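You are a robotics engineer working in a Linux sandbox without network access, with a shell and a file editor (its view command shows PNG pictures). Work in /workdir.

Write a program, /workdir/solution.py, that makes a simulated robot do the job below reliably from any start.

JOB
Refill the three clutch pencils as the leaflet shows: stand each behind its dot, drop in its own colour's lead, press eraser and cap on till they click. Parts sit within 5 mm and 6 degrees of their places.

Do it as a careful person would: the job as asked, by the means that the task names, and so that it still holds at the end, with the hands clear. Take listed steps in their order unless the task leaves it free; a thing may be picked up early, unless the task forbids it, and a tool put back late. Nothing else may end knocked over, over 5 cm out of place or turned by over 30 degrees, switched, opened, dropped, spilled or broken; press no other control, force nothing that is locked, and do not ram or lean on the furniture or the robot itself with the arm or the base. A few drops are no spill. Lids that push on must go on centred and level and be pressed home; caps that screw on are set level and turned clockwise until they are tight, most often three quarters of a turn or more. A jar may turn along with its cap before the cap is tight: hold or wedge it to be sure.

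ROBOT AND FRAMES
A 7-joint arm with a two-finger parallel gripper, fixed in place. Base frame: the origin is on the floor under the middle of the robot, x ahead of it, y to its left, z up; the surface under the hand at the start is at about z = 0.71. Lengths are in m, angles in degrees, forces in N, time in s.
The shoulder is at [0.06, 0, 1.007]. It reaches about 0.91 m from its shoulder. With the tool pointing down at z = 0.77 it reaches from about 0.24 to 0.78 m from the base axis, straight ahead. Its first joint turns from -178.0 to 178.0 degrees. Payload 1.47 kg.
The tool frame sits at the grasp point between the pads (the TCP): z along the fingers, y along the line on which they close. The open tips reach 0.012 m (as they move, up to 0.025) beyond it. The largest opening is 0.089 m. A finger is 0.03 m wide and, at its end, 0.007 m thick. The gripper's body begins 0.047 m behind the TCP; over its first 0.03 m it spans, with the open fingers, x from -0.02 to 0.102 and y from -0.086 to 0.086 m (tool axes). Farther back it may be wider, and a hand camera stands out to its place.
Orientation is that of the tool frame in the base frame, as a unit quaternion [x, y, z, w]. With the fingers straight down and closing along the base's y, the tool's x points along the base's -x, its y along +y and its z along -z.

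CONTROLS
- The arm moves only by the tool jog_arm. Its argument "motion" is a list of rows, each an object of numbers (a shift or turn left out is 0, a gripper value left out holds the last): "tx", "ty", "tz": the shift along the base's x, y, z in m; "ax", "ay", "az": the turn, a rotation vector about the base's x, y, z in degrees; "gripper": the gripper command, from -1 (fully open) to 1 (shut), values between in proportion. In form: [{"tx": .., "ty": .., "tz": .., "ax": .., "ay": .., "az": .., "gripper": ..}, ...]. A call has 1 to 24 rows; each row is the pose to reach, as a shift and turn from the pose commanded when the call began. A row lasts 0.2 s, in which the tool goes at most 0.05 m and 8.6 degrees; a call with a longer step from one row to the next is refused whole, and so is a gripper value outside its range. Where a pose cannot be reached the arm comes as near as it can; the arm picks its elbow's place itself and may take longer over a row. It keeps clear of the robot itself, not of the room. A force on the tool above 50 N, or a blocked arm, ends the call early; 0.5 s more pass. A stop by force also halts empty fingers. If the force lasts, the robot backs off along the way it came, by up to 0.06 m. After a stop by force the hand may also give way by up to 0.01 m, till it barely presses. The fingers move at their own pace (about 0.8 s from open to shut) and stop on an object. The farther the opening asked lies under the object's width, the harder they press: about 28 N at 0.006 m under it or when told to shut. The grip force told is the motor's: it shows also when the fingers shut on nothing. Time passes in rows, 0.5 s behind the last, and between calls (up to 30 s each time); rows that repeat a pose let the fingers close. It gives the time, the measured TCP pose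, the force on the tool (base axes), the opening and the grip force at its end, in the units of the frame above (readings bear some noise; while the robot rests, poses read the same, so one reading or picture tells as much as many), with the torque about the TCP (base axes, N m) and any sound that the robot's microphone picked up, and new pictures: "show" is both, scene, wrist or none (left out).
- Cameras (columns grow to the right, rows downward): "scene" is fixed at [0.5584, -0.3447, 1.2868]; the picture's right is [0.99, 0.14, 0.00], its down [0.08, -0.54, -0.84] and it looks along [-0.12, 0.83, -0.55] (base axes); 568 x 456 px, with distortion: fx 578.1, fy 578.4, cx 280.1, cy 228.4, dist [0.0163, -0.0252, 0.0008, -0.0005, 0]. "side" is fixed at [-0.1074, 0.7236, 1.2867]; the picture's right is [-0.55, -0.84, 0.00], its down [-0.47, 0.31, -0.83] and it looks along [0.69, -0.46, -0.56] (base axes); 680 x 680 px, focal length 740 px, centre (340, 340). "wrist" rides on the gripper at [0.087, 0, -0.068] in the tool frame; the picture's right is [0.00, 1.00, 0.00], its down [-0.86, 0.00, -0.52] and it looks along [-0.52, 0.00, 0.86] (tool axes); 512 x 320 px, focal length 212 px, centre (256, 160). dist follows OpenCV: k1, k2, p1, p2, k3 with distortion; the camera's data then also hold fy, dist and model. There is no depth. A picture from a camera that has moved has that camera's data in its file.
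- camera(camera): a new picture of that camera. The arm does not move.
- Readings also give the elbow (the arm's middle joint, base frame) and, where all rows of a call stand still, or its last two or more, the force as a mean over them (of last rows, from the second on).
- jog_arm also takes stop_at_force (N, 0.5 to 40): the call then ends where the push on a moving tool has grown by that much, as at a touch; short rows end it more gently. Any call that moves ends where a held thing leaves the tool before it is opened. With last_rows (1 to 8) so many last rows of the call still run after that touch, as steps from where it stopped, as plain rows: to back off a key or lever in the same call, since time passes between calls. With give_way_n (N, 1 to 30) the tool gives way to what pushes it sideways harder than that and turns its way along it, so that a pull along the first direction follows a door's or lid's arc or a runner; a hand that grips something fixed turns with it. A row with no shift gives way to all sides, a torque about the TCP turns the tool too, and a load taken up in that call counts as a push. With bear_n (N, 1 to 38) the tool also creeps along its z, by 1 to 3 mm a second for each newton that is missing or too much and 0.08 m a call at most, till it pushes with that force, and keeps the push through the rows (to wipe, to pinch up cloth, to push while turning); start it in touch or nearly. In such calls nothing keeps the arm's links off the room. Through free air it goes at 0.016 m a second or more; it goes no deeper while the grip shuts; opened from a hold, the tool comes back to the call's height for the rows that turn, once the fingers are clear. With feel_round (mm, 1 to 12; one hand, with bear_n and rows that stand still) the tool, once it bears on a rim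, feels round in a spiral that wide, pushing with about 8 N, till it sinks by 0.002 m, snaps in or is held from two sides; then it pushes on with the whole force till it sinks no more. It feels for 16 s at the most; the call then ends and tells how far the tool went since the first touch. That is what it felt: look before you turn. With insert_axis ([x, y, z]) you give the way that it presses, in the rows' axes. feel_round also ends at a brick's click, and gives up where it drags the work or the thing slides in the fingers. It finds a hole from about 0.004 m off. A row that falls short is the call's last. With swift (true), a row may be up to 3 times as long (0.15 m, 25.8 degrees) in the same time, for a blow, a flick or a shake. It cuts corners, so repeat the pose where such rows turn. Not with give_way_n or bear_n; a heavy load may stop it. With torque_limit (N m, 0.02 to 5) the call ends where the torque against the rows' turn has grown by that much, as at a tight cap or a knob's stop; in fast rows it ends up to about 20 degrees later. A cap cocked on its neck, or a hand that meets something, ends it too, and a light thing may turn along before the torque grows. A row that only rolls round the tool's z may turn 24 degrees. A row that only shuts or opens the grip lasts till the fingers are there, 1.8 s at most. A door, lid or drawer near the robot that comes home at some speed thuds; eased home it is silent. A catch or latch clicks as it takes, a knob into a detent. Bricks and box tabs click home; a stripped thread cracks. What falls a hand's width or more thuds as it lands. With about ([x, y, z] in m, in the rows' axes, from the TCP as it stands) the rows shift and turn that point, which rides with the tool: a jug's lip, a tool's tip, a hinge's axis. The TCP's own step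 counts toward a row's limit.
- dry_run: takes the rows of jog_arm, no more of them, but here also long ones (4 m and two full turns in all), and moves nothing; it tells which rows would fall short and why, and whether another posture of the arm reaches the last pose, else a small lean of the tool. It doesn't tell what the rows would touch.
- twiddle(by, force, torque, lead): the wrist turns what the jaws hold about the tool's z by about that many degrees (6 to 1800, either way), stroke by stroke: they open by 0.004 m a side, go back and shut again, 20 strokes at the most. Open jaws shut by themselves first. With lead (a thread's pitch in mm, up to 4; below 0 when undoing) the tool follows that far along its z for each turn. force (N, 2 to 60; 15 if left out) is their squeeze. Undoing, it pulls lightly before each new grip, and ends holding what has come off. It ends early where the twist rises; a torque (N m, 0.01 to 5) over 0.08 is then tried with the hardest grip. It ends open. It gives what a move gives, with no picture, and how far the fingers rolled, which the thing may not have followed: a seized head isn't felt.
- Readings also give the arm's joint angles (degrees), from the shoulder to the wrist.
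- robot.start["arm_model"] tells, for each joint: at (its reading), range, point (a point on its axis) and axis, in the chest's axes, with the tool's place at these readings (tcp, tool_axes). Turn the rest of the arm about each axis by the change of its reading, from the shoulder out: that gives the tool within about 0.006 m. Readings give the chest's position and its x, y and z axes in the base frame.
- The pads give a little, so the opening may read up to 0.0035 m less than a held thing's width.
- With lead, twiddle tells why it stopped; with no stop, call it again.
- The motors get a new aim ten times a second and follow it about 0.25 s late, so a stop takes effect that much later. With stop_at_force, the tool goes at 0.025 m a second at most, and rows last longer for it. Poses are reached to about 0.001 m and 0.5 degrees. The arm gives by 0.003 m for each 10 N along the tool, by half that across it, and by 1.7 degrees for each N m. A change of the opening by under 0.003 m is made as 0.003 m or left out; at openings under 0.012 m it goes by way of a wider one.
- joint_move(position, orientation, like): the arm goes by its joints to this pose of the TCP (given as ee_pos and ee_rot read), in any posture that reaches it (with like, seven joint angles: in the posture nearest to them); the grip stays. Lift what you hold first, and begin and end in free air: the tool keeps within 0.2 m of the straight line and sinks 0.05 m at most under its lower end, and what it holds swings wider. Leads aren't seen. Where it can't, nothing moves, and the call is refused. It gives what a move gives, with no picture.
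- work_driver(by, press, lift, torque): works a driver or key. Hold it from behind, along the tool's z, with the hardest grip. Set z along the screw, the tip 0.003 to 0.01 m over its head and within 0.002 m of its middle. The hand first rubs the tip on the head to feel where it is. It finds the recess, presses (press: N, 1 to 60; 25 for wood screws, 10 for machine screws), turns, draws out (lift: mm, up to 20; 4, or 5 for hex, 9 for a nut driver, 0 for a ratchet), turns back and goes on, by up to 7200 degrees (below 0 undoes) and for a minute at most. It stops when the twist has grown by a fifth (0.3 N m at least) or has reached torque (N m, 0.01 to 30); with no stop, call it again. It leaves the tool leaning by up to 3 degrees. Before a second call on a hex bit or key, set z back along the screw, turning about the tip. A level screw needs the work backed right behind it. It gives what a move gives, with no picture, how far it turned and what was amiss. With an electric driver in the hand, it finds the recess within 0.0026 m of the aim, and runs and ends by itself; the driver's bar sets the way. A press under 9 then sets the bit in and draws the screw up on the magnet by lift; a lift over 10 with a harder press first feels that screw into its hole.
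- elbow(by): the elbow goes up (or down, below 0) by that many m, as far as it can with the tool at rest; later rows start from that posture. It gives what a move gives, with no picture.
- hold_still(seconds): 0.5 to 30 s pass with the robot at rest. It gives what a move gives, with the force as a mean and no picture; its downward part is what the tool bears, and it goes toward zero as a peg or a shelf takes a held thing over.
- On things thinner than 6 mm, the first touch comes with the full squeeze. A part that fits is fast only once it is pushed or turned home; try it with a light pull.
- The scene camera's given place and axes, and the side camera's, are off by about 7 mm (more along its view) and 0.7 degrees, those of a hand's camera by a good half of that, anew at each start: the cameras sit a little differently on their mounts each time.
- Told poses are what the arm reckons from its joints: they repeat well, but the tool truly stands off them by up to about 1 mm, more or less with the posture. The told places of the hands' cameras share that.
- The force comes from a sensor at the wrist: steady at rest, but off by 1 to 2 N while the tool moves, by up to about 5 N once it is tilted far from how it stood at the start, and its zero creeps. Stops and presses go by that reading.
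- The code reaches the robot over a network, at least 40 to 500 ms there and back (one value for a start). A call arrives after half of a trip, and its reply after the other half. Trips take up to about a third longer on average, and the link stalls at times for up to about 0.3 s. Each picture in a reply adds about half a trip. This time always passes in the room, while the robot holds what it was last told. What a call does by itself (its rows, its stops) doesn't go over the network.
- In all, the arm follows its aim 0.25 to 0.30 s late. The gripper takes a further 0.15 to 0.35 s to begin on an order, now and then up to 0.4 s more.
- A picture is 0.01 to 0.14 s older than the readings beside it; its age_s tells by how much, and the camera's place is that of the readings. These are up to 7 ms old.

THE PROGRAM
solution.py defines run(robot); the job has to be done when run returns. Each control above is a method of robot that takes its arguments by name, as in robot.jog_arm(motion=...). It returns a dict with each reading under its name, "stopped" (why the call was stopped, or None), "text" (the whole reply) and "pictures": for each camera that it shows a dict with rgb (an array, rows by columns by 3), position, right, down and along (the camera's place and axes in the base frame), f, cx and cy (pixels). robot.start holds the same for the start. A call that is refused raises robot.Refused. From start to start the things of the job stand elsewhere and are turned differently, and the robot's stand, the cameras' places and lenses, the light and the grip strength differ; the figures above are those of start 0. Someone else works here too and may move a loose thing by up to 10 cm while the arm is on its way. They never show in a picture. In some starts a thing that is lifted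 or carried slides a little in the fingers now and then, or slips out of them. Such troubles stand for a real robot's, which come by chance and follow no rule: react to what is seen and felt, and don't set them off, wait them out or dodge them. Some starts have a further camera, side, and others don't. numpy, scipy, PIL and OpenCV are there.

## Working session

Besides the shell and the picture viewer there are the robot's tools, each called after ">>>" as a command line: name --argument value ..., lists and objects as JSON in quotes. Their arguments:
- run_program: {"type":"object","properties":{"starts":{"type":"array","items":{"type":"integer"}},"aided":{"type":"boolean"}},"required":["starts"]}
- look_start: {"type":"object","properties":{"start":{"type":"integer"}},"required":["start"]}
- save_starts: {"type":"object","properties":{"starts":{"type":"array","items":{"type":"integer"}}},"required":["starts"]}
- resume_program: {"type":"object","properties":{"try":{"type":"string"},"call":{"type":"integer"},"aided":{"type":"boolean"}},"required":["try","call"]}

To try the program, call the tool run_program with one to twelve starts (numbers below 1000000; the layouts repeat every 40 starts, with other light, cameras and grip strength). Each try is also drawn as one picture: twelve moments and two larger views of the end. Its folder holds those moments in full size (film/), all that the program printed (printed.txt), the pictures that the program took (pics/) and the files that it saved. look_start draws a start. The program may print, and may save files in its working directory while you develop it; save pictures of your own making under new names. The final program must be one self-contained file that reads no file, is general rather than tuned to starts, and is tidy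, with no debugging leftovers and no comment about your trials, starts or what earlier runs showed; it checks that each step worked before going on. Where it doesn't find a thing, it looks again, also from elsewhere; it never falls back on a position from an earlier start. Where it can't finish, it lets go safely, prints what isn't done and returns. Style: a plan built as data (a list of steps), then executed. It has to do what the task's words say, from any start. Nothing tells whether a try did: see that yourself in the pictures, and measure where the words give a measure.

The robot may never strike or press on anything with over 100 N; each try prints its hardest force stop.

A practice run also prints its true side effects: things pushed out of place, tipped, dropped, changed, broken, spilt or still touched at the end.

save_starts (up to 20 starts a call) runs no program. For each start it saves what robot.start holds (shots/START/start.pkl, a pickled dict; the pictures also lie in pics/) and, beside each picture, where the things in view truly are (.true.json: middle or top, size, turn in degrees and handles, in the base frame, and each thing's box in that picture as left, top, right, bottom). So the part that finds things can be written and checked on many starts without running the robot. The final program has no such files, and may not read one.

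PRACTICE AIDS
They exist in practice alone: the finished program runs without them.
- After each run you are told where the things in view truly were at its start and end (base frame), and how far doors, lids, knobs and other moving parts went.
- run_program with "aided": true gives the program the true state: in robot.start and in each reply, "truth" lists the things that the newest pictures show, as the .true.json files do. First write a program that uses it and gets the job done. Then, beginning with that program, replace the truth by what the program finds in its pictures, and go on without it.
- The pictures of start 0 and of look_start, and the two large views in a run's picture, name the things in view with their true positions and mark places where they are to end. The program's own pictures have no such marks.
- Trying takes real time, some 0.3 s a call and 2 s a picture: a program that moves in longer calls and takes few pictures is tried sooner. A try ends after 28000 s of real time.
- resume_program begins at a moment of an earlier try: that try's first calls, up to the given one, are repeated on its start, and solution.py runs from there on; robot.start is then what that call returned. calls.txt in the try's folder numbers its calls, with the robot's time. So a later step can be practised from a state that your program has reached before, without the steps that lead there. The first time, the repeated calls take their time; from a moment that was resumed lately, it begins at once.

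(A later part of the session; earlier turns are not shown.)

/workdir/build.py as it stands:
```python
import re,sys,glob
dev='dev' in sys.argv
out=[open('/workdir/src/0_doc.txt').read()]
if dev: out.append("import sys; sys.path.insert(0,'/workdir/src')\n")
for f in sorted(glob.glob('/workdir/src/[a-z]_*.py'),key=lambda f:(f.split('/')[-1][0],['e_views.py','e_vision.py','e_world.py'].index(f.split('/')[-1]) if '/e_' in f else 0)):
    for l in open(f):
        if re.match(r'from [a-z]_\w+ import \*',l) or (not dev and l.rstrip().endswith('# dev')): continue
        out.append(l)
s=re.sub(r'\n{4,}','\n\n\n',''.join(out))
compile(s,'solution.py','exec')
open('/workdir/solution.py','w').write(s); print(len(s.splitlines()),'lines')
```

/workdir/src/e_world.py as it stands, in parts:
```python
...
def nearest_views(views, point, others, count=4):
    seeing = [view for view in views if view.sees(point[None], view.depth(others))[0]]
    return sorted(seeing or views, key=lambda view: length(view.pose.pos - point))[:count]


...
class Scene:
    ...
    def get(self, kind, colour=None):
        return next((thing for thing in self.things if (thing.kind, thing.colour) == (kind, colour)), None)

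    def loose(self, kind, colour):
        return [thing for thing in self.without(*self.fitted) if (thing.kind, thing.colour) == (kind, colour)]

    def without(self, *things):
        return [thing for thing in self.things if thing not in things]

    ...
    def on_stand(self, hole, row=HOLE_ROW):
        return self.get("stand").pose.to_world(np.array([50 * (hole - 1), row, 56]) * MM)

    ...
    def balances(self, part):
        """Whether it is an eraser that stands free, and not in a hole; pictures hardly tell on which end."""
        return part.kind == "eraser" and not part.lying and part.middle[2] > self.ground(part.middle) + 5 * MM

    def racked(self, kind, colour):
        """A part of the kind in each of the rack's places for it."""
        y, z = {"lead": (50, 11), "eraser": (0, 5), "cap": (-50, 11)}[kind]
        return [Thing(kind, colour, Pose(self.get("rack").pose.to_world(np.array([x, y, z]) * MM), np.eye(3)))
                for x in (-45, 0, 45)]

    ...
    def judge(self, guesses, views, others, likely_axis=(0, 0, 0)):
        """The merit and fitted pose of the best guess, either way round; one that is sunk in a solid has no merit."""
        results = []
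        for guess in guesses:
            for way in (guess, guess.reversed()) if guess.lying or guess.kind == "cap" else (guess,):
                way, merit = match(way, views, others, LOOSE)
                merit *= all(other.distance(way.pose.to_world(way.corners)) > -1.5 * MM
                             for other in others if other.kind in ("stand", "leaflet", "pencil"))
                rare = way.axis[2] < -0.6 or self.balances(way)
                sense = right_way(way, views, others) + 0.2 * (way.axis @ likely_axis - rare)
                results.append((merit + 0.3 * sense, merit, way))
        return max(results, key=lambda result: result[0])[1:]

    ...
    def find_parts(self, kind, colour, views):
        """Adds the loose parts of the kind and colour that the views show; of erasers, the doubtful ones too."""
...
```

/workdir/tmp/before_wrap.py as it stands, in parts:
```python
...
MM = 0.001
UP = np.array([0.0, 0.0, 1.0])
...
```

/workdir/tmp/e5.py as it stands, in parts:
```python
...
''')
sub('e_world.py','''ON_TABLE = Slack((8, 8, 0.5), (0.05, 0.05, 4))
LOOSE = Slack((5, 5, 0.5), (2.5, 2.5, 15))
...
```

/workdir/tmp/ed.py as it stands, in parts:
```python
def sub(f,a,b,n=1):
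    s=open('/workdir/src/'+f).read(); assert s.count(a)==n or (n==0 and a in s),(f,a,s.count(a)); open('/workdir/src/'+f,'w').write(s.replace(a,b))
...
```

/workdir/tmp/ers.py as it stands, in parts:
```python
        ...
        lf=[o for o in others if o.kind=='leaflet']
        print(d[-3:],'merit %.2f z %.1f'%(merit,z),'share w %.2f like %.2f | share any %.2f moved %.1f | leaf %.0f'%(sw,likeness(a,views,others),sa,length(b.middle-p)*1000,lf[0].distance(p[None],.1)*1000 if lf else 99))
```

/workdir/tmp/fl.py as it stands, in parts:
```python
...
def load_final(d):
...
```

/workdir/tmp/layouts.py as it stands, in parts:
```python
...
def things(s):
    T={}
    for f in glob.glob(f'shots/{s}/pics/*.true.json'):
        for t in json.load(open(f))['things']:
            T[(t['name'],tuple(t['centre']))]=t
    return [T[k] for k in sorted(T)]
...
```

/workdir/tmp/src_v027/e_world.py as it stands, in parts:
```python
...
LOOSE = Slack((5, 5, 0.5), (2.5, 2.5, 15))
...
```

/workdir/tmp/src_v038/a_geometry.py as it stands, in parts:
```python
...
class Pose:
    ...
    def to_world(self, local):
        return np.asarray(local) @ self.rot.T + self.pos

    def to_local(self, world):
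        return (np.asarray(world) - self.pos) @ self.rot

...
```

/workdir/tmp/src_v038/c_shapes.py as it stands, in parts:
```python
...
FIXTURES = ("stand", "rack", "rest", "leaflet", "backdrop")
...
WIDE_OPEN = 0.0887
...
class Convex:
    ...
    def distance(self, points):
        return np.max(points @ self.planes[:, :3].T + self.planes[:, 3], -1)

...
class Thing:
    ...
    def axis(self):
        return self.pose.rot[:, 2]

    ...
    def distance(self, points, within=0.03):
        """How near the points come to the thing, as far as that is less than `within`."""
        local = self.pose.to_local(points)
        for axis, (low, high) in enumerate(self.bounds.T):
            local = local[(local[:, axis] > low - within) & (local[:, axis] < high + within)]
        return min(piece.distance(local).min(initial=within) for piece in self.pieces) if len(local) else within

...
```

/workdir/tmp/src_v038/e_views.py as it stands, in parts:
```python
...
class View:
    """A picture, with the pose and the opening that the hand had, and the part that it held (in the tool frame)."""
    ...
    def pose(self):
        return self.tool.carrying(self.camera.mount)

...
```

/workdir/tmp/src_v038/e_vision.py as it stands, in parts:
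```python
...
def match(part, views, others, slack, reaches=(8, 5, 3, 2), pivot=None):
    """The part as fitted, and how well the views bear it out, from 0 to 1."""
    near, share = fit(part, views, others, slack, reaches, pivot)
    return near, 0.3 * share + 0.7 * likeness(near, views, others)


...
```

```bash
cd /workdir && cat src/h_plan.py src/c_shapes.py src/0_doc.txt; cat tmp/t204.py tmp/treg.py
```

```text
from g_worker import *


# --------------------------------------------------------------------------- the plan

@dataclass
class Step:
    text: str
    action: object
    kind: str = None
    hole: int = None


# The middle hole comes first, while the hand has room on both sides of it.
HOLES = {1: "middle", 0: "left", 2: "right"}
STAGES = (("stand the {} pencil behind its dot", Worker.stand_pencil, "pencil"),
          ("drop the lead into the {} pencil", Worker.drop_lead, "lead"),
          ("press an eraser into the {} pencil", Worker.press_on, "eraser"),
          ("press the cap onto the {} pencil", Worker.press_on, "cap"))
PLAN = [Step("find the things", Worker.survey),
        *(Step(text.format(name), action, kind, hole) for text, action, kind in STAGES for hole, name in HOLES.items()),
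        Step("look the pencils over", Worker.look_over)]
ATTEMPTS = 6


def attempt(worker, step):
    """Does a step, again if need be; tells whether it worked."""
    worker.planner.shunned = []
    for _ in range(ATTEMPTS):
        log("STEP", step.text, "cpu %.0f" % time.process_time())  # dev
        try:
            step.action(worker, *((step.kind, step.hole) if step.kind else ()))
            return True
        except Trouble as trouble:
            print(f"{step.text}: {trouble}")
            log("TROUBLE", trouble)  # dev
            worker.tidy_up()
            if isinstance(trouble, Missing):
                break
    return False


def run(robot):
    worker, undone = Worker(robot), []
    try:  # dev
        execute(worker, undone)  # dev
    finally:  # dev
        log("END cpu %.0f" % time.process_time()); save_dump(robot.start, worker.camera)  # dev
def execute(worker, undone):  # dev
    for step in PLAN:
        if any(failed.hole in (None, step.hole) for failed in undone) or not attempt(worker, step):
            undone.append(step)
    worker.tidy_up()
    print("Not done: " + "; ".join(step.text for step in undone) if undone else "All three pencils are refilled.")
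from b_kinematics import *


# --------------------------------------------------------------------------- shapes (sizes in mm)

COLOURS = ("pink", "blue", "green")
FIXTURES = ("stand", "rack", "rest", "leaflet", "backdrop")
LENGTH = {"pencil": 126 * MM, "lead": 95 * MM, "eraser": 16 * MM, "cap": 28 * MM}
RADIUS = {"pencil": 7 * MM, "lead": 2.8 * MM, "eraser": 4 * MM, "cap": 7 * MM}
FINGER_EDGE = 15.4 * MM
WIDE_OPEN = 0.0887
LEAFLET_FOOT, LEAFLET_SLOPE = -98.6, 0.53
HOLE_ROW, DOT_ROW = 6, -19


class Convex:
    """A convex piece of a thing, in the thing's own frame, and the colour that it shows."""

    def __init__(self, corners, colour=None):
        self.corners, self.colour = np.array(corners, float) * MM, colour
        planes = ConvexHull(self.corners).equations
        self.planes = planes[np.unique(planes.round(5), axis=0, return_index=True)[1]]

    def distance(self, points):
        return np.max(points @ self.planes[:, :3].T + self.planes[:, 3], -1)

    def entry(self, eye, rays, margin=0.0):
        """How far along the rays from the eye the piece, grown by the margin, begins; inf where they miss it."""
        at_eye = self.planes[:, :3] @ eye + self.planes[:, 3] - margin
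        slope = rays @ self.planes[:, :3].T
        crossing = -at_eye / np.where(np.abs(slope) < 1e-12, 1e-12, slope)
        enter = np.max(np.where(slope < 0, crossing, 0.0), -1)
        return np.where(enter < np.min(np.where(slope >= 0, crossing, np.inf), -1), enter, np.inf)


def box(x, y, z, colour=None):
    return Convex([(a, b, c) for a in x for b in y for c in z], colour)


def round_piece(z, diameter, colour=None, at=(0.0, 0.0)):
    """A cylinder or cone along z."""
    ring = np.array([heading(a)[:2] for a in range(0, 360, 15)]) / 2
    return Convex([(*(at + p * d), h) for h, d in zip(z, np.broadcast_to(diameter, len(z))) for p in ring], colour)


@cache
def part_pieces(kind, colour):
    """The parts stand on their origin as they do in the finished pencil."""
    if kind == "pencil":
        return [round_piece((0, 8), (4, 7), "any"), round_piece((8, 22), (7, 14), colour),
                round_piece((22, 57), 15, colour), round_piece((57, 112), 14, colour),
                round_piece((112, 126), 9, "any"), round_piece((126, 126.05), 6.3, "bore")]
    if kind == "lead":
        return [round_piece((0, 95), 5.6, colour)]
    if kind == "eraser":
        return [round_piece(z, width, colour or "white") for z, width in (((0, 6), 5), ((6, 9), 7), ((9, 16), 8))]
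    return [round_piece((0, 26, 27.4, 28), (14, 14, 12.8, 10), colour)]


@cache
def fixture_pieces(kind):
    """The fixtures stand on their origin; y points away from their front."""
    if kind == "stand":
        holes = [round_piece((56, 56.05), 16.3, "dark", (x, HOLE_ROW)) for x in (-50, 0, 50)]
        dots = [round_piece((56, 56.05), 13.5, "paint", (x, DOT_ROW)) for x in (-50, 0, 50)]
        return [box((-85, 85), (-32, 32), (0, 56)), box((-88, 88), (-35, 35), (0, 6))] + holes + dots
    if kind == "rack":
        tubes = [round_piece((11, 50), 11, "teal", (x, 50)) for x in (-45, 0, 45)]
        pegs = [round_piece((11, 21), 8.4, None, (x, -50)) for x in (-45, 0, 45)]
        return [box((-75, 75), (-75, 75), (0, 11), "brown")] + tubes + pegs
    if kind == "rest":
        return [box((-80, 80), (-75, 75), (0, 8))] + [box((x - 5, x + 5), (-73, 73), (8, 27)) for x in (-29, 29)]
    if kind == "backdrop":
        return [box((-900, 900), (40, 200), (0, 700))]
    profile = [(LEAFLET_FOOT + z * LEAFLET_SLOPE, z) for z in (4, 265)] + [(96, 0)]
    return [Convex([(x, y, z) for x in (-210, 210) for y, z in profile], "white")]


def fingertip(opening):
    """How far the fingertips reach beyond the TCP."""
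    return (math.sqrt(55.0 ** 2 - (opening / MM / 2 - 8.9) ** 2) - 30.04) * MM


def hand_boxes(opening):
    """Boxes (x, y, z ranges) round the fingers, the gripper's body, the camera and the wrist."""
    gap, tip = opening / MM / 2, fingertip(opening) / MM
    finger = [((-15.4, 15.4), (gap, gap + 7), (tip - 20, tip)), ((-15.4, 15.4), (gap, gap + 13), (tip - 40, tip - 20)),
              ((-19, 19), (gap, gap + 34), (tip - 72, tip - 40)), ((-19, 19), (0, max(gap + 34, 64)), (-115, tip - 72))]
    mirrored = [(x, (-y[1], -y[0]), z) for x, y, z in finger]
    return finger + mirrored + [
        ((-21, 21), (-30, 30), (-75, -47)), ((-55, 38), (-38, 38), (-115, -72)), ((-45, 45), (-52, 52), (-160, -115)),
        ((70, 107), (-18, 18), (-99, -58)), ((35, 90), (-8, 8), (-135, -90)), ((-48, 48), (-48, 48), (-290, -160))]


@cache
def hand_pieces(opening):
    return [box(*ranges) for ranges in hand_boxes(opening)]


@cache
def hand_cloud(opening):
    """Points all over the hand, closest together at the fingertips."""
    clouds = []
    for ranges in hand_boxes(opening):
        step = np.interp(ranges[2][1], (-170, -60, 10, 20), (16, 7, 3, 2))
        ticks = [np.linspace(lo, hi, math.ceil((hi - lo) / step) + 1) for lo, hi in ranges]
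        grid = np.stack(np.meshgrid(*ticks), -1).reshape(-1, 3)
        clouds.append(grid[np.any(grid[:, :, None] == np.array(ranges), (1, 2))])
    return np.vstack(clouds) * MM


@dataclass(eq=False)
class Thing:
    kind: str
    colour: str
    pose: Pose

    def __str__(self):
        return f"the {self.kind}" if self.kind in FIXTURES + ("eraser",) else f"the {self.colour} {self.kind}"

    @property
    def pieces(self):
        return fixture_pieces(self.kind) if self.kind in FIXTURES else part_pieces(self.kind, self.colour)

    @cached_property
    def corners(self):
        return np.vstack([piece.corners for piece in self.pieces])

    @cached_property
    def bounds(self):
        return np.array([self.corners.min(0), self.corners.max(0)])

    @property
    def axis(self):
        return self.pose.rot[:, 2]

    @property
    def middle(self):
        return self.at(LENGTH.get(self.kind, 0.0) / 2)

    @property
    def top(self):
        return self.at(LENGTH[self.kind])

    @property
    def lying(self):
        return abs(self.axis[2]) < 0.6

    def at(self, height):
        return self.pose.pos + height * self.axis

    def posed(self, pose):
        return Thing(self.kind, self.colour, pose)

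    def reversed(self):
        return self.posed(Pose(self.top, self.pose.rot * [-1, 1, -1]))

    def distance(self, points, within=0.03):
        """How near the points come to the thing, as far as that is less than `within`."""
        local = self.pose.to_local(points)
        for axis, (low, high) in enumerate(self.bounds.T):
            local = local[(local[:, axis] > low - within) & (local[:, axis] < high + within)]
        return min(piece.distance(local).min(initial=within) for piece in self.pieces) if len(local) else within

    def hides(self, eye, points, margin=0.0):
        eye, points = self.pose.to_local(eye), self.pose.to_local(points)
        return np.any([piece.entry(eye, points - eye, margin) < 1 for piece in self.pieces], 0)
"""Refills three clutch pencils: stands each behind its dot, drops in its lead, and presses eraser and cap on.

The hand's camera is calibrated on the pencil stand. Every thing is found by fitting its shape to pictures, and is
looked at again just before it is taken or used. The job itself is the list PLAN at the end of this file.
"""
from fl import *
w,P=load_final('038_start204'); sc=w.scene; cam=w.camera
I={n:i for i,(n,_,_) in enumerate(P)}
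def V(n,op=WIDE_OPEN,held=None): return View(cam,P[I[n]][1],P[I[n]][2],op,held)
print([ (str(t),(t.middle*1000).round()) for t in sc.things if t.kind=='eraser'])
sc.things=[t for t in sc.things if t.kind in FIXTURES or t.kind=='cap']
for hole in (1,0,2):
    p=Thing('pencil',sc.dots[hole],Pose(sc.on_stand(hole)-UP*.044,np.eye(3))); sc.things.append(p); sc.fitted.append(p)
    if hole<2: e=Thing('eraser',None,Pose(p.top-UP*.006,np.eye(3))); sc.things.append(e); sc.fitted.append(e)
base=list(sc.things); N=[n for n,_,_ in P]
for ns in ([n for n in N if 441<=n<=447],[n for n in N if 449<=n<=479],[n for n in N if 481<=n<=512]):
    sc.things=list(base); sc.find_parts('eraser',None,[V(n) for n in ns])
    print(ns)
    for t in sc.loose('eraser',None):
        print('  ',t.middle*1000,'axis z %.2f'%t.axis[2],'balances',sc.balances(t))
        st=w.planner.spare_grasp(t); print('   spare',st and (st.pose.pos*1000,st.opening,st.pose.rot[:,2]))
        if st:
            held=between_pads(t.posed(st.pose.seeing(t.pose)),.007); sc.forget(t); pk=w.planner.parking(held,.007,st.pose.pos); print('   park',pk and pk.pose.pos*1000); sc.things.append(t)
from dl import *
import re,os,time
n=bad=0
for d in sorted(glob.glob('/workdir/runs/0[23]*'))[::-1]:
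    if not os.path.exists(d+'/dump.pkl') or os.path.basename(d)<'026': continue
    st,cam,D=load(os.path.basename(d)); idx=[]
    for l in open(d+'/log.txt'):
        w=l.split()
        if w[1]=='view': idx.append(int(w[2]))
        elif w[1]=='examine' and w[3]=='eraser':
            m=re.search(r'eraser ([\d.]+) \[(.*?)\] yaw (\S+) z (\S+)',l); merit=float(m[1]); p=np.array(m[2].split(),float)/1000
            idx=[i for i in idx[-2:] if D[i]['tag']=='shoot_from']; sc=Scene(); sc.things=list(D[idx[-1]]['things']); sc.table=sc.get('stand').pose.pos[2]
            e=min((t for t in sc.things if t.kind=='eraser'),key=lambda t:length(t.middle-p))
            ok=sc.examine(e,[D[i]['view'] for i in idx],e.axis*0); n+=1
            if os.path.basename(d)[-3:] in ('123','125','113') and not ok: idx=[]; continue
            if ok!=(merit>.45) or ok and (length(e.middle-p)>.0007 or abs(e.axis[2]-float(m[4]))>.2):
                print(os.path.basename(d),w[0],'old',merit,p*1000,m[4],'new',ok,e.middle*1000,e.axis[2].round(2),flush=True)
            idx=[]
        elif w[1] not in '.!': idx=[]
print(n)
```

```bash
cd /workdir && cat tmp/fl.py tmp/dl.py tmp/ed.py && cat src/e_vision.py
```

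```text
from dl import *
import json,os,re
from PIL import Image
def load_final(d):
    d='/workdir/runs/'+d
    st=pickle.load(open('/workdir/shots/0/start.pkl','rb'))
    j0=json.load(open(d+'/pics/000_wrist.json')); 
    cam=Camera(st); cam.focal=j0['f']; cam.centre=np.array([j0['cx'],j0['cy']])-.5
    px=np.stack(np.meshgrid(*map(np.arange,cam.size)),-1); cam.rays=np.dstack([(px-cam.centre)/cam.focal,np.ones(px.shape[:2])])
    P=[]
    for f in sorted(glob.glob(d+'/pics/*_wrist.json'))[1:]:
        j=json.load(open(f)); R=Rotation.from_matrix(np.column_stack([j[k] for k in('right','down','along')])).as_matrix()
        rot=R@cam.told_mount.rot.T; tool=Pose(np.array(j['position'])-rot@cam.told_mount.pos,rot)
        P.append((int(os.path.basename(f)[:3]),np.array(Image.open(f[:-4]+'png').convert('RGB')),tool))
    class W(Finder):
        def __init__(s): s.camera=cam; s.scene=Scene(); s.planner=Planner(st,cam,s.scene); s.i=0; s.held=None; s.last_seen={}; s.parked=None
        def shoot_from(s,stations):
            out=[]
            for x in filter(None,stations): out.append(View(cam,P[s.i][1],P[s.i][2],WIDE_OPEN)); s.i+=1
            return out
    w=W(); w.survey()
    return w,P
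if __name__=='__main__':
    w,P=load_final(sys.argv[1])
    for t in w.scene.things: print(t,t.middle*1000)
    for i,(n,_,tool) in enumerate(P):
        eye=tool.carrying(w.camera.mount); z=eye.rot[:,2]; 
        if n>int(sys.argv[2]): print(i,n,eye.pos*1000,'->',(eye.pos+z*(.715-eye.pos[2])/z[2])[:2]*1000)
import sys,glob,pickle; sys.path.insert(0,'/workdir/tmp'); sys.path.insert(0,'/workdir/src')
from draw import *
from h_plan import *
np.set_printoptions(suppress=True,precision=1,linewidth=200)
def load(s):
    d=sorted(glob.glob('/workdir/runs/*_start%s'%s))[-1] if '_' not in str(s) else '/workdir/runs/'+s
    st,m,g,D=pickle.load(open(d+'/dump.pkl','rb')); cam=Camera(st); cam.mount=Pose(*m); cam.gains=g
    mk=lambda t:t and Thing(t[0],t[1],Pose(*t[2]))
    for r in D:
        r['held']=mk(r['held']); r['things']=[mk(t) for t in r['things']]
        r['view']=View(cam,r['rgb'],Pose(*r['tool']),r['opening'],r['held'])
    return st,cam,D
NAME={'pencil':'clutch pencil','lead':'colour lead','eraser':'eraser plug','cap':'push cap'}
def truth(r,t):
    C=[x for x in r['truth'] or [] if x['name']==NAME[t.kind]]
    return min(C,key=lambda x:length(x['centre']-t.middle)) if C else None
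def sub(f,a,b,n=1):
    s=open('/workdir/src/'+f).read(); assert s.count(a)==n or (n==0 and a in s),(f,a,s.count(a)); open('/workdir/src/'+f,'w').write(s.replace(a,b))
def between(f,a,b,new):
    s=open('/workdir/src/'+f).read(); i=s.index(a); j=s.index(b,i) if b else len(s); open('/workdir/src/'+f,'w').write(s[:i]+new+s[j:])
G='g_worker.py'
from e_views import *


# --------------------------------------------------------------------------- fitting shapes to pictures

@dataclass
class Slack:
    """How far a pose may be off: shifts in mm and turns in degrees, along and about some axes."""
    shifts: tuple
    turns: tuple
    axes: np.ndarray = field(default_factory=lambda: np.eye(3))

    def apply(self, pose, pivot, amounts):
        spin = turn_by(self.axes @ (amounts[3:6] * self.turns))
        return Pose(pivot + spin @ (pose.pos - pivot) + self.axes @ (amounts[:3] * self.shifts) * MM, spin @ pose.rot)


ON_TABLE = Slack((8, 8, 0.5), (0.05, 0.05, 4))
LOOSE = Slack((5, 5, 0.5), (2.5, 2.5, 15))
NUDGED = Slack((2.5, 2.5, 0.3), (1, 1, 5))
SEATED = Slack((1, 1, 0.7), (2, 2, 0))
STANDING = Slack((0.7, 0.7, 0.5), (2, 2, 0))


@dataclass
class Edges:
    """Points on a thing's outline in a view, and where the picture has the edge along the normal of each."""
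    view: View
    points: np.ndarray
    normals: np.ndarray
    places: np.ndarray
    weights: np.ndarray

    def misses(self, pose, camera_pose):
        pixels = self.view.camera.pixels(camera_pose.to_local(pose.to_world(self.points)))
        return np.sum(pixels * self.normals, 1) - self.places


def outline(view, thing, piece, depth):
    """The points of a piece's outline that show in the view, and their outward normals in the picture."""
    eye = thing.pose.seeing(view.pose)
    corners = eye.to_local(piece.corners)
    pixels = view.camera.pixels(corners)
    first = cv2.convexHull(pixels.astype(np.float32), returnPoints=False)[:, 0]
    second = np.roll(first, -1)
    sides = pixels[second] - pixels[first]
    ends = np.r_[0, np.cumsum(np.linalg.norm(sides, axis=1))]
    if corners[:, 2].min() < 0.02 or ends[-1] < 6:
        return np.empty((0, 3)), np.empty((0, 2))
    runs = np.arange(0.3, ends[-1], max(1.5, ends[-1] / 160))
    side, share = np.divmod(np.interp(runs, ends, np.arange(len(ends))), 1)
    side = side.astype(int)
    points = piece.corners[first[side]] * (1 - share[:, None]) + piece.corners[second[side]] * share[:, None]
    normals = unit(sides[side, ::-1] * [1, -1])
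    shown = view.sees(thing.pose.to_world(points), depth)
    rays = points - eye.pos
    beside = rays + np.c_[normals, np.zeros(len(side))] @ eye.rot.T * corners[:, 2].mean() * 1.5 / view.camera.focal
    for other in thing.pieces:
        if other is not piece:
            shown &= other.entry(eye.pos, rays) > 0.995
            if other.colour == piece.colour:
                shown &= np.isinf(other.entry(eye.pos, beside))
    return points[shown], normals[shown]


def edge_offsets(view, colour, pixels, normals, reach):
    """How far outward of the pixels the colour ends, and how clearly."""
    steps = np.arange(-reach - 2, reach + 2.1, 0.5)
    image = view.tones if colour in ("any", "bore") else view.shade(colour)
    shade = sample(image, pixels[:, None] + steps[:, None] * normals[:, None])
    drop = np.lib.stride_tricks.sliding_window_view(shade, 9, 1) @ np.array([1, 1, 1, 1, 0, -1, -1, -1, -1]) / 4
    if image is view.tones:
        drop = np.abs(drop).max(-1) if colour == "any" else -drop.min(-1)
    best = np.argmax(drop * (1 - 0.5 * (steps[4:-4] / reach) ** 2), 1)
    offsets, clearness = steps[4:-4][best], drop[np.arange(len(best)), best]
    steps = np.arange(-3, 3.1, 0.5)
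    rgb = sample(view.rgb, pixels[:, None] + (offsets[:, None] + steps)[..., None] * normals[:, None])
    ends = np.stack([rgb[:, 1:3].mean(1), rgb[:, -3:-1].mean(1)], 1)
    tie = 0.03 * np.sum(ends.mean(1) ** 2, 1)[:, None, None] + 1
    mix = np.linalg.solve(ends @ ends.transpose(0, 2, 1) + tie + 0.1 * np.eye(2), ends @ rgb.transpose(0, 2, 1) + tie)
    inside = np.clip(mix[:, 0] / np.maximum(mix.sum(1), 0.2), 0, 1)[:, 3:-3]
    return offsets + 0.5 * np.sum(inside - 0.5, 1), ramp(clearness, 0.08, 0.4)


def find_edges(view, thing, others, reach):
    depth, found = view.depth(others), [(np.empty((0, 3)), np.empty((0, 2)), np.empty(0), np.empty(0))]
    for piece in thing.pieces:
        points, normals = outline(view, thing, piece, depth) if piece.colour else found[0][:2]
        if len(points):
            pixels = view.project(thing.pose.to_world(points))
            offsets, weights = edge_offsets(view, piece.colour, pixels, normals, reach)
            found.append((points, normals, np.sum(pixels * normals, 1) + offsets, weights))
    return Edges(view, *map(np.concatenate, zip(*found)))


def solve(misses, weights, amounts, tolerance):
    """Robust least squares; the amounts are in units of how large they are expected to be."""
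    for share in (4, 2, 1, 1):
        miss = misses(amounts)
        slopes = np.array([misses(amounts + step) - miss for step in 1e-4 * np.eye(len(amounts))]) / 1e-4
        weighted = slopes * weights / (1 + (miss / (share * tolerance)) ** 2)
        amounts = amounts - np.linalg.solve(weighted @ slopes.T + np.eye(len(amounts)), weighted @ miss + amounts)
    return amounts


def fit(thing, views, others, slack, reaches=(8, 5, 3, 2), pivot=None, trust=(1.0, 1.0)):
    """The thing moved till its outline lies on the pictures' edges, and the share of it that does.

    `trust` weighs the edges that face left or right, and those that face up or down, in the pictures.
    """
    if not views:
        return thing, 0.0
    start, pivot, amounts = thing.pose, thing.middle if pivot is None else pivot, np.zeros(7)
    eyes = [view.pose for view in views]
    for reach in reaches:
        edges = [find_edges(view, thing, others, reach) for view in views]
        weights = np.concatenate([e.weights for e in edges])

        def misses(amounts):
            pose = slack.apply(start, pivot, amounts)
            return np.concatenate([e.misses(pose, eye) for e, eye in zip(edges, eyes)]) + 0.1 * amounts[6]

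        amounts = solve(misses, weights * (np.vstack([e.normals for e in edges]) ** 2 @ trust), amounts, 0.3 * reach)
        thing = thing.posed(slack.apply(start, pivot, amounts))
    return thing, float(np.sum(weights * np.exp(-misses(amounts) ** 2)) / (len(weights) + 3))


def likeness(thing, views, others):
    """How well a part's outline covers its colour in the views: what both cover as a share of what either does."""
    colour, both, either = "white" if thing.kind == "eraser" else thing.colour, 0.0, 10.0
    for view in views:
        depth = view.render(view.patches([piece for piece in thing.pieces if piece.colour == colour], thing.pose))
        body, shown = np.isfinite(depth), depth < view.depth(others) + MM
        size = 2 * round(9 * MM * view.camera.focal / length(view.pose.pos - thing.middle)) + 1
        around = (cv2.dilate(shown.astype(np.uint8), np.ones((size, size))) > 0) & ~body
        around &= np.isinf(view.depth([other for other in others if other.kind not in ("rack", "rest")]))
        if shown.any() and around.any():
            ground = min(np.median(view.shade(colour)[around]) + 0.05, 0.4)
            inside, outside = (ramp(view.shade(colour)[pixels], ground, 0.8).sum() for pixels in (shown, around))
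            both, either = both + inside, either + shown.sum() + outside
    return float(both / either)


def match(part, views, others, slack, reaches=(8, 5, 3, 2), pivot=None):
    """The part as fitted, and how well the views bear it out, from 0 to 1."""
    near, share = fit(part, views, others, slack, reaches, pivot)
    return near, 0.3 * share + 0.7 * likeness(near, views, others)


def shows_bare(part, views, others, least):
    """Whether an eraser shows by that share of its outline; where only its metal is lit it has no colour of its own."""
    return part.kind == "eraser" and fit(Thing(part.kind, "any", part.pose), views, others, SEATED, (3, 2))[1] > least


# --------------------------------------------------------------------------- searching pictures

def probes(kind, colour):
    """Groups of points in a thing's frame: their weight, and the colour that they show (or don't, below 0)."""
    def grid(xs, ys, zs):
        return np.array(list(product(xs, ys, zs)), float) * MM

    def rim(x, y, z):
        return np.vstack([grid((-x, x), np.linspace(-y, y, 5)[1:-1], [z]),
                          grid(np.linspace(-x, x, 5)[1:-1], (-y, y), [z])])

    if kind == "stand":
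        return [(0.4, "paint", grid((-50, 0, 50), [DOT_ROW], [56])),
                (0.2, "dark", grid((-50, 0, 50), [HOLE_ROW], [56])),
                (0.4, "white", grid((-75, -25, 25, 75), (-22, 22), [56])), (-0.4, "white", rim(105, 52, 56))]
    if kind == "rack":
        return [(0.5, "teal", grid((-45, 0, 45), [50], (24, 40))), (0.5, "brown", rim(68, 68, 11)),
                (-0.5, "brown", rim(86, 86, 11))]
    if kind == "leaflet":
        def board(xs, ups):
            return np.array([(x, LEAFLET_FOOT + up * LEAFLET_SLOPE, up) for x in xs for up in ups]) * MM
        return [(1, "white", np.vstack([board(range(-200, 201, 50), [8]), board((-200, 200), (40, 80))])),
                (-0.5, "white", grid(range(-200, 201, 50), [-108], [0])),
                (-0.5, "white", board((-222, 222), (8, 40, 80)))]
    size, aside = LENGTH[kind] / MM, RADIUS[kind] / MM + 5
    first, last = {"pencil": (16, 106), "lead": (4, 91), "eraser": (2, 14), "cap": (4, 24)}[kind]
    along = np.linspace(first, last, 3 + (last - first) // 15)
    inside, outside = ("white", "other") if kind == "eraser" else (colour, colour)
    return [(1, inside, grid([0], [0], along)), (-0.6, outside, grid((-aside, aside), [0], along)),
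            (-0.4, outside, grid([0], [0], (-4, size + 4)))]


class Search:
    """Lays the views over each other on level planes, and slides things' probes across them."""

    def __init__(self, views, others, middle, reach, cell=2 * MM, blind=("leaflet",)):
        """The pixels that show things of the kinds `blind` are left out, whatever is in front of them."""
        self.views, self.depths, self.planes = views, [view.depth(others) for view in views], {}
        for view, depth in zip(views, self.depths):
            covered = np.isfinite(view.depth([thing for thing in others if thing.kind in blind]))
            depth[cv2.dilate(covered.astype(np.uint8), np.ones((5, 5))) > 0] = 0
        self.cell, self.corner, self.count = cell, np.array(middle[:2]) - reach, round(2 * reach / cell)

    def plane(self, colour, height):
        if (colour, height) not in self.planes:
            total = np.zeros((self.count, self.count, 2), np.float32)
            for view, depth in zip(self.views, self.depths):
                eye, camera = view.pose, view.camera
                away = (height - eye.pos[2]) / np.minimum(camera.rays @ eye.rot[2], -1e-6)
                seen = ((away > 0) & (away < 1.5) & (away < depth + 2 * MM)).astype(np.float32)
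                lens = np.array([[camera.focal, 0, camera.centre[0]], [0, camera.focal, camera.centre[1]], [0, 0, 1]])
                warp = lens @ np.column_stack([eye.rot[0] * self.cell, eye.rot[1] * self.cell,
                                               eye.to_local(np.r_[self.corner, height])])
                total += cv2.warpPerspective(np.dstack([seen * view.shade(colour), seen]), warp, total.shape[:2],
                                             flags=cv2.INTER_LINEAR | cv2.WARP_INVERSE_MAP)
            self.planes[colour, height] = total[..., 0] / (total[..., 1] + 0.3)
        return self.planes[colour, height]

    def near_wood(self, height):
        """The cells that show wood round them; beyond these, glare on the floor may look like a white part."""
        return cv2.blur(self.plane("wood", height), (round(0.12 / self.cell),) * 2) > 0.12

    def find(self, kind, colour, poses, count=1, where=True):
        """The best places for the thing among those cells; it takes one of the poses, shifted level."""
        best, which = np.full((self.count, self.count), -1, np.float32), np.zeros((self.count, self.count), int)
        for index, pose in enumerate(poses):
            score = np.zeros_like(best)
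            for weight, shade, points in probes(kind, colour):
                for x, y, z in pose.to_world(points):
                    i, j = round(y / self.cell), round(x / self.cell)
                    if max(abs(i), abs(j)) < self.count:
                        part = self.plane(shade, round(z / 0.003) * 0.003)[max(i, 0):self.count + min(i, 0),
                                                                           max(j, 0):self.count + min(j, 0)]
                        score[max(-i, 0):, max(-j, 0):][:part.shape[0], :part.shape[1]] += weight / len(points) * part
            which[score > best] = index
            best = np.maximum(best, score)
        found, best = [], np.pad(np.where(where, best, -1)[8:-8, 8:-8], 8, constant_values=-1)
        for _ in range(count):
            i, j = np.unravel_index(np.argmax(best), best.shape)
            shift = np.r_[self.corner + np.array([j, i]) * self.cell, 0]
            found.append((float(best[i, j]), Thing(kind, colour, poses[which[i, j]].shifted(shift))))
            cv2.circle(best, (int(j), int(i)), round(0.012 / self.cell), -1, -1)
        return found


def calibrate(camera, views, stand):
    """Sets the camera's mount and colour cast by views of the stand; gives the stand and the typical miss in pixels."""
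    edges = []
    for view in views:
        search = Search([view], [], stand.pose.pos, 0.13)
        _, near = search.find("stand", None, [Pose(UP * stand.pose.pos, stand.pose.rot)])[0]
        near, share = fit(near, [view], [], Slack((5, 5, 5), (1, 1, 3)))
        if share > 0.5 and length(near.pose.pos - stand.pose.pos) < 0.03:
            edges.append(find_edges(view, near, [], 2))
    on_mount, on_table = Slack((6, 6, 6), (0.6, 0.6, 0.6)), Slack((10, 10, 3), (0.02, 0.02, 2))

    def poses(amounts):
        return (on_mount.apply(camera.told_mount, camera.told_mount.pos, amounts[:6]),
                on_table.apply(stand.pose, stand.pose.pos, amounts[6:]))

    def misses(amounts):
        mount, pose = poses(amounts)
        return np.concatenate([e.misses(pose, e.view.tool.carrying(mount)) for e in edges]) + 0.1 * amounts[12]

    if len(edges) < 4:
        return stand, math.inf
    weights, amounts = np.concatenate([e.weights for e in edges]), np.zeros(13)
    for tolerance in (3, 0.6):
        amounts = solve(misses, weights, amounts, tolerance)
    camera.mount, pose = poses(amounts)
    bare = pose.to_world(np.array(list(product((-70, -25, 25, 70), (-15, 20), [56]))) * MM)
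    grey = np.median([sample(e.view.rgb, e.view.project(bare)) for e in edges], (0, 1))
    camera.gains = camera.gains * grey.mean() / grey
    return stand.posed(pose), float(np.median(np.abs(misses(amounts))))
```

```bash
cd /workdir && cat > tmp/t204b.py <<'EOF'
from fl import *
import e_world
w,P=load_final('038_start204'); sc=w.scene; cam=w.camera
I={n:i for i,(n,_,_) in enumerate(P)}
def V(n,op=WIDE_OPEN,held=None): return View(cam,P[I[n]][1],P[I[n]][2],op,held)
rack=sc.get('rack')
def rep(t):
    pts=t.pose.to_world(t.corners)
    return '%s local %s axis z %.2f bal %s | sunk %s'%((t.middle*1000).round(),(rack.pose.to_local(t.middle)*1000).round(),t.axis[2],sc.balances(t),[(str(o),round(o.distance(pts)*1000,1)) for o in sc.things if o is not t and o.distance(pts)<.002])
for t in sc.things:
    if t.kind=='eraser': print('survey',rep(t))
sc.things=[t for t in sc.things if t.kind in FIXTURES or t.kind=='cap']
for hole in (1,0,2):
    p=Thing('pencil',sc.dots[hole],Pose(sc.on_stand(hole)-UP*.044,np.eye(3))); sc.things.append(p); sc.fitted.append(p)
    if hole<2: e=Thing('eraser',None,Pose(p.top-UP*.006,np.eye(3))); sc.things.append(e); sc.fitted.append(e)
base=list(sc.things); N=[n for n,_,_ in P]
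for ns in ([n for n in N if 441<=n<=447],[n for n in N if 449<=n<=479],[n for n in N if 481<=n<=512]):
    sc.things=list(base); views=[V(n) for n in ns]; sc.find_parts('eraser',None,views)
    print(ns)
    for t in sc.loose('eraser',None):
        o=sc.without(t); print('  ',rep(t),'merit %.2f'%match(t,nearest_views(views,t.middle,o),o,LOOSE)[1])
EOF
cd tmp && time python3 t204b.py 2>&1 | tail -30
```

```text
survey [552. 157. 723.] local [-0.  0. 13.] axis z 1.00 bal False | sunk [('the rack', np.float64(-5.0))]
survey [613. 215. 713.] local [ 2. 84.  4.] axis z -0.00 bal False | sunk [('the rack', np.float64(0.7))]
survey [683. 163. 713.] local [88. 97.  4.] axis z -0.01 bal False | sunk []
survey [553. 223. 728.] local [-46.  48.  18.] axis z -1.00 bal True | sunk [('the rack', np.float64(-5.1)), ('the blue lead', np.float64(-2.3))]
[441, 443, 445, 447]
   [558. 201. 728.] local [-27.  36.  19.] axis z -1.00 bal True | sunk [('the rack', np.float64(-0.4))] merit 0.53
   [1036.  258.  713.] local [270. 414.   4.] axis z 0.01 bal False | sunk [] merit 0.45
[449, 451, 453, 455, 458, 460, 462, 464, 466, 468, 470, 472, 474, 477, 479]
   [557. 201. 728.] local [-28.  35.  19.] axis z -1.00 bal True | sunk [('the rack', np.float64(-0.4))] merit 0.56
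   [583. 189. 728.] local [-1. 45. 18.] axis z 1.00 bal True | sunk [('the rack', np.float64(-4.5))] merit 0.41
[481, 483, 485, 487, 489, 491, 493, 495, 497, 499, 501, 503, 505, 508, 510, 512]
   [511. 119. 728.] local [ -2. -55.  18.] axis z 1.00 bal True | sunk [('the rack', np.float64(-1.8)), ('the blue cap', np.float64(-5.0))] merit 0.70
   [557. 201. 727.] local [-27.  35.  18.] axis z 1.00 bal True | sunk [('the rack', np.float64(-1.4))] merit 0.46
   [1036.  253.  713.] local [274. 411.   4.] axis z 0.01 bal False | sunk [] merit 0.44
real	0m20.565s
user	0m23.617s
sys	0m0.783s
```

```bash
cd /workdir && python3 - <<'EOF'
import sys; sys.path.insert(0,'tmp')
from ed import *
W='e_world.py'
sub(W,'''                merit *= all(other.distance(way.pose.to_world(way.corners)) > -1.5 * MM
                             for other in others if other.kind in ("stand", "leaflet", "pencil"))
''','''                merit *= not self.sunk(way, others)
''')
sub(W,'''    def racked(self, kind, colour):
''','''    def sunk(self, part, others):
        """Whether the part would be inside something solid that it can't be seated in."""
        limits = {"stand": 1.5 * MM, "leaflet": 1.5 * MM, "pencil": 1.5 * MM}
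        if self.balances(part):
            limits.update(rack=3 * MM, rest=3 * MM, cap=3 * MM)
        corners = part.pose.to_world(part.corners)
        return any(other.distance(corners) < -limits[other.kind] for other in others if other.kind in limits)

    def racked(self, kind, colour):
''')
EOF
cd tmp && time python3 t204b.py 2>&1 | tail -30
```

```text
survey [552. 157. 723.] local [-0.  0. 13.] axis z 1.00 bal False | sunk [('the rack', np.float64(-5.0))]
survey [613. 215. 713.] local [ 2. 84.  4.] axis z -0.00 bal False | sunk [('the rack', np.float64(0.7))]
survey [683. 163. 713.] local [88. 97.  4.] axis z -0.01 bal False | sunk []
[441, 443, 445, 447]
   [558. 201. 728.] local [-27.  36.  19.] axis z -1.00 bal True | sunk [('the rack', np.float64(-0.4))] merit 0.53
   [1036.  258.  713.] local [270. 414.   4.] axis z 0.01 bal False | sunk [] merit 0.45
[449, 451, 453, 455, 458, 460, 462, 464, 466, 468, 470, 472, 474, 477, 479]
   [557. 201. 728.] local [-28.  35.  19.] axis z -1.00 bal True | sunk [('the rack', np.float64(-0.4))] merit 0.56
[481, 483, 485, 487, 489, 491, 493, 495, 497, 499, 501, 503, 505, 508, 510, 512]
   [557. 201. 727.] local [-27.  35.  18.] axis z 1.00 bal True | sunk [('the rack', np.float64(-1.4))] merit 0.46
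   [1036.  253.  713.] local [274. 411.   4.] axis z 0.01 bal False | sunk [] merit 0.44
real	0m24.220s
user	0m25.714s
sys	0m0.990s
```

```bash
cd /workdir/tmp && time python3 treg.py 2>&1 | tail -30
```

```text
034_start150 1176.8 old 0.33 [1040.9  327.5  714.3] 0.00 new True [1040.9  327.5  714.3] 0.0
031_start127 947.0 old 0.43 [362.2 314.8 719.3] -1.00 new True [363.1 314.4 718.6] 1.0
029_start125 611.9 old 0.53 [706.7 330.9 716.9] -1.00 new True [707.2 329.8 714.2] -0.0
029_start125 920.0 old 0.32 [1034.2  246.6  718. ] -1.00 new True [1017.9  216.7  713.9] 0.0
029_start123 1271.8 old 0.58 [615.3 355.  717.7] -1.00 new True [621.7 324.2 714.7] -0.01
027_start113 906.4 old 0.35 [732.7 300.8 717.7] -1.00 new True [732.  301.  717.6] -1.0
027_start113 1025.3 old 0.36 [732.3 301.  717.7] -1.00 new True [731.8 301.  717.6] -1.0
027_start113 1128.9 old 0.33 [732.  300.9 717.6] -1.00 new True [732.  301.2 717.5] -1.0
337
real	2m1.451s
user	1m56.520s
sys	0m2.731s
```

```bash
cd /workdir/tmp && mkdir -p /tmp/cmp && sed "s#/workdir/src#/workdir/tmp/src_v038#" dl.py > /tmp/cmp/dl.py && grep -n "workdir/src\|import" draw.py | head; cp treg.py /tmp/cmp/ && sed "s#/workdir/src#/workdir/tmp/src_v038#" draw.py > /tmp/cmp/draw.py && sed -i "s#sys.path.insert(0,'/workdir/tmp'); ##" /tmp/cmp/dl.py && cd /tmp/cmp && echo "import e_world; print(e_world.__file__)" >> treg.py && time python3 treg.py 2>&1 | tail -30
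```

```text
1:import sys; sys.path.insert(0,'/workdir/src'); sys.path.insert(0,'/workdir/tmp')
2:from recs import *
034_start150 1176.8 old 0.33 [1040.9  327.5  714.3] 0.00 new True [1040.9  327.5  714.3] 0.0
031_start127 947.0 old 0.43 [362.2 314.8 719.3] -1.00 new True [363.1 314.4 718.6] 1.0
029_start125 611.9 old 0.53 [706.7 330.9 716.9] -1.00 new True [707.2 329.8 714.2] -0.0
029_start125 920.0 old 0.32 [1034.2  246.6  718. ] -1.00 new True [1017.9  216.7  713.9] 0.0
029_start123 1271.8 old 0.58 [615.3 355.  717.7] -1.00 new True [621.7 324.2 714.7] -0.01
027_start113 906.4 old 0.35 [732.7 300.8 717.7] -1.00 new True [732.  301.  717.6] -1.0
027_start113 1025.3 old 0.36 [732.3 301.  717.7] -1.00 new True [731.8 301.  717.6] -1.0
027_start113 1128.9 old 0.33 [732.  300.9 717.6] -1.00 new True [732.  301.2 717.5] -1.0
337
/workdir/src/e_world.py
real	1m59.482s
user	1m55.484s
sys	0m2.372s
```

```bash
cd /tmp/cmp && (echo "import sys; sys.path.insert(0,'/workdir/tmp/src_v038'); import h_plan"; cat treg.py) > treg2.py && time python3 treg2.py 2>&1 | tail -30
```

```text
034_start150 1176.8 old 0.33 [1040.9  327.5  714.3] 0.00 new True [1040.9  327.5  714.3] 0.0
031_start127 947.0 old 0.43 [362.2 314.8 719.3] -1.00 new True [363.1 314.4 718.6] 1.0
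029_start125 611.9 old 0.53 [706.7 330.9 716.9] -1.00 new True [707.2 329.8 714.2] -0.0
029_start125 920.0 old 0.32 [1034.2  246.6  718. ] -1.00 new True [1017.9  216.7  713.9] 0.0
029_start123 1271.8 old 0.58 [615.3 355.  717.7] -1.00 new True [621.7 324.2 714.7] -0.01
027_start113 906.4 old 0.35 [732.7 300.8 717.7] -1.00 new True [732.  301.  717.6] -1.0
027_start113 1025.3 old 0.36 [732.3 301.  717.7] -1.00 new True [731.8 301.  717.6] -1.0
027_start113 1128.9 old 0.33 [732.  300.9 717.6] -1.00 new True [732.  301.2 717.5] -1.0
337
/workdir/tmp/src_v038/e_world.py
real	1m44.746s
user	1m41.976s
sys	0m1.935s
```

```bash
cd /workdir && python3 build.py && python3 tmp/unused.py; wc -l solution.py; awk 'length>120' solution.py | wc -l; cp solution.py tmp/final_v039.py; rm -rf tmp/src_v039; cp -r src tmp/src_v039; diff solution.py tmp/final_v038.py
```

```text
2004 lines
longest 120 0
['        return 0.6 * np.log(cv2.GaussianBlur(self.rgb, (0, 0), 0.6) + 15)', '    return math.log(0.2 / (dark[absorbed] * rimmed ** 2))', '                options += [(off + 3 * (x[i] ** 2 + (y[i] + 0.1) ** 2) + 6 * math.log(far),']
2004 solution.py
0
969c969
<         upright = [(level, [Pose(UP * level, np.eye(3))]) for level in (table, rack, rest)]
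---
>         upright = [(level, [Pose(UP * level, np.eye(3))]) for level in (table, rack)]
971,972c971
<             return ways[:3] + upright + [(level, [Pose(UP * (level + LENGTH[kind]), turn((0, 1, 0), 180))])
<                                          for level in (table, rack, rest)]
---
>             return ways[:3] + upright[:1] + [(table, [Pose(UP * (table + LENGTH[kind]), turn((0, 1, 0), 180))])]
980,989c979,980
<         """Whether it is an eraser that stands free, and not in a hole; pictures hardly tell on which end."""
<         return part.kind == "eraser" and not part.lying and part.middle[2] > self.ground(part.middle) + 5 * MM
< 
<     def sunk(self, part, others):
<         """Whether the part would be inside something solid that it can't be seated in."""
<         limits = {"stand": 1.5 * MM, "leaflet": 1.5 * MM, "pencil": 1.5 * MM}
<         if self.balances(part):
<             limits.update(rack=3 * MM, rest=3 * MM, cap=3 * MM)
<         corners = part.pose.to_world(part.corners)
<         return any(other.distance(corners) < -limits[other.kind] for other in others if other.kind in limits)
---
>         """Whether it is an eraser that stands on the bare table; pictures hardly tell on which end."""
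>         return part.kind == "eraser" and not part.lying and not self.support(part.middle)
1021c1012,1013
<                 merit *= not self.sunk(way, others)
---
>                 merit *= all(other.distance(way.pose.to_world(way.corners)) > -1.5 * MM
>                              for other in others if other.kind in ("stand", "leaflet", "pencil"))
```

>>> run_program --starts '[204]'

```text
start 204: the program ran to its end; ended at 1144 s after 523 calls; force stops 0; side effects: none; picture: runs/039_start204/film.png
truly, at the start (base frame, m): pencil stand middle [0.376, 0.282, 0.738], turned 167.0 degrees; clutch pencil middle [0.165, 0.478, 0.738], turned 161.0 degrees; colour lead middle [0.619, 0.159, 0.769], turned -45.0 degrees; clutch pencil middle [0.18, 0.523, 0.738], turned 161.0 degrees; colour lead middle [0.555, 0.223, 0.769], turned -45.0 degrees; clutch pencil middle [0.149, 0.433, 0.738], turned 161.0 degrees; colour lead middle [0.587, 0.191, 0.769], turned -45.0 degrees; eraser plug middle [0.681, 0.161, 0.714], turned -37.0 degrees; push cap middle [0.548, 0.088, 0.735], turned -45.0 degrees; eraser plug middle [0.552, 0.156, 0.723], turned -45.0 degrees; push cap middle [0.516, 0.12, 0.735], turned -45.0 degrees; eraser plug middle [0.613, 0.214, 0.714], turned -140.0 degrees; push cap middle [0.47, 0.147, 0.728], turned 152.0 degrees; pencil rest middle [0.162, 0.479, 0.723], turned -19.0 degrees; eraser middle [0.226, 0.622, 0.716], turned -30.0 degrees; remote volume down button middle [0.147, 0.764, 0.729], slid to -0.0 (shut 0.0, open 0.002)
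truly, at the end (base frame, m): pencil stand middle [0.376, 0.281, 0.738], turned 167.0 degrees; clutch pencil middle [0.424, 0.265, 0.785], turned -2.0 degrees; colour lead middle [0.423, 0.265, 0.781], turned -17.0 degrees; clutch pencil middle [0.375, 0.276, 0.785], turned -1.0 degrees; colour lead middle [0.374, 0.276, 0.781], turned -4.0 degrees; clutch pencil middle [0.326, 0.289, 0.785], turned 74.0 degrees; colour lead middle [0.325, 0.288, 0.782], turned 47.0 degrees; push cap middle [0.423, 0.265, 0.848], turned -16.0 degrees; eraser plug middle [0.374, 0.276, 0.85], turned -105.0 degrees; push cap middle [0.374, 0.276, 0.848], turned 15.0 degrees; eraser plug middle [0.423, 0.265, 0.85], turned 8.0 degrees; push cap middle [0.326, 0.288, 0.849], turned 108.0 degrees; refill rack middle [0.552, 0.156, 0.735], turned -45.0 degrees; pencil leaflet middle [0.558, 0.482, 0.843], turned -38.0 degrees; pencil rest middle [0.162, 0.479, 0.723], turned -19.0 degrees; top grey drawer middle [0.34, 0.397, 0.549], slid to 0.0 (shut 0.0, open 0.4)
truly, parts that move: remote volume down button slides from 0 (shut) to 2 (open) mm: -0 at the start, -0 to -0 on the way, -0 at the end; top grey drawer slides from 0 (shut) to 400 (open) mm: 0 at the start, 0 to 0 on the way, 0 at the end
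All three pencils are refilled.
```

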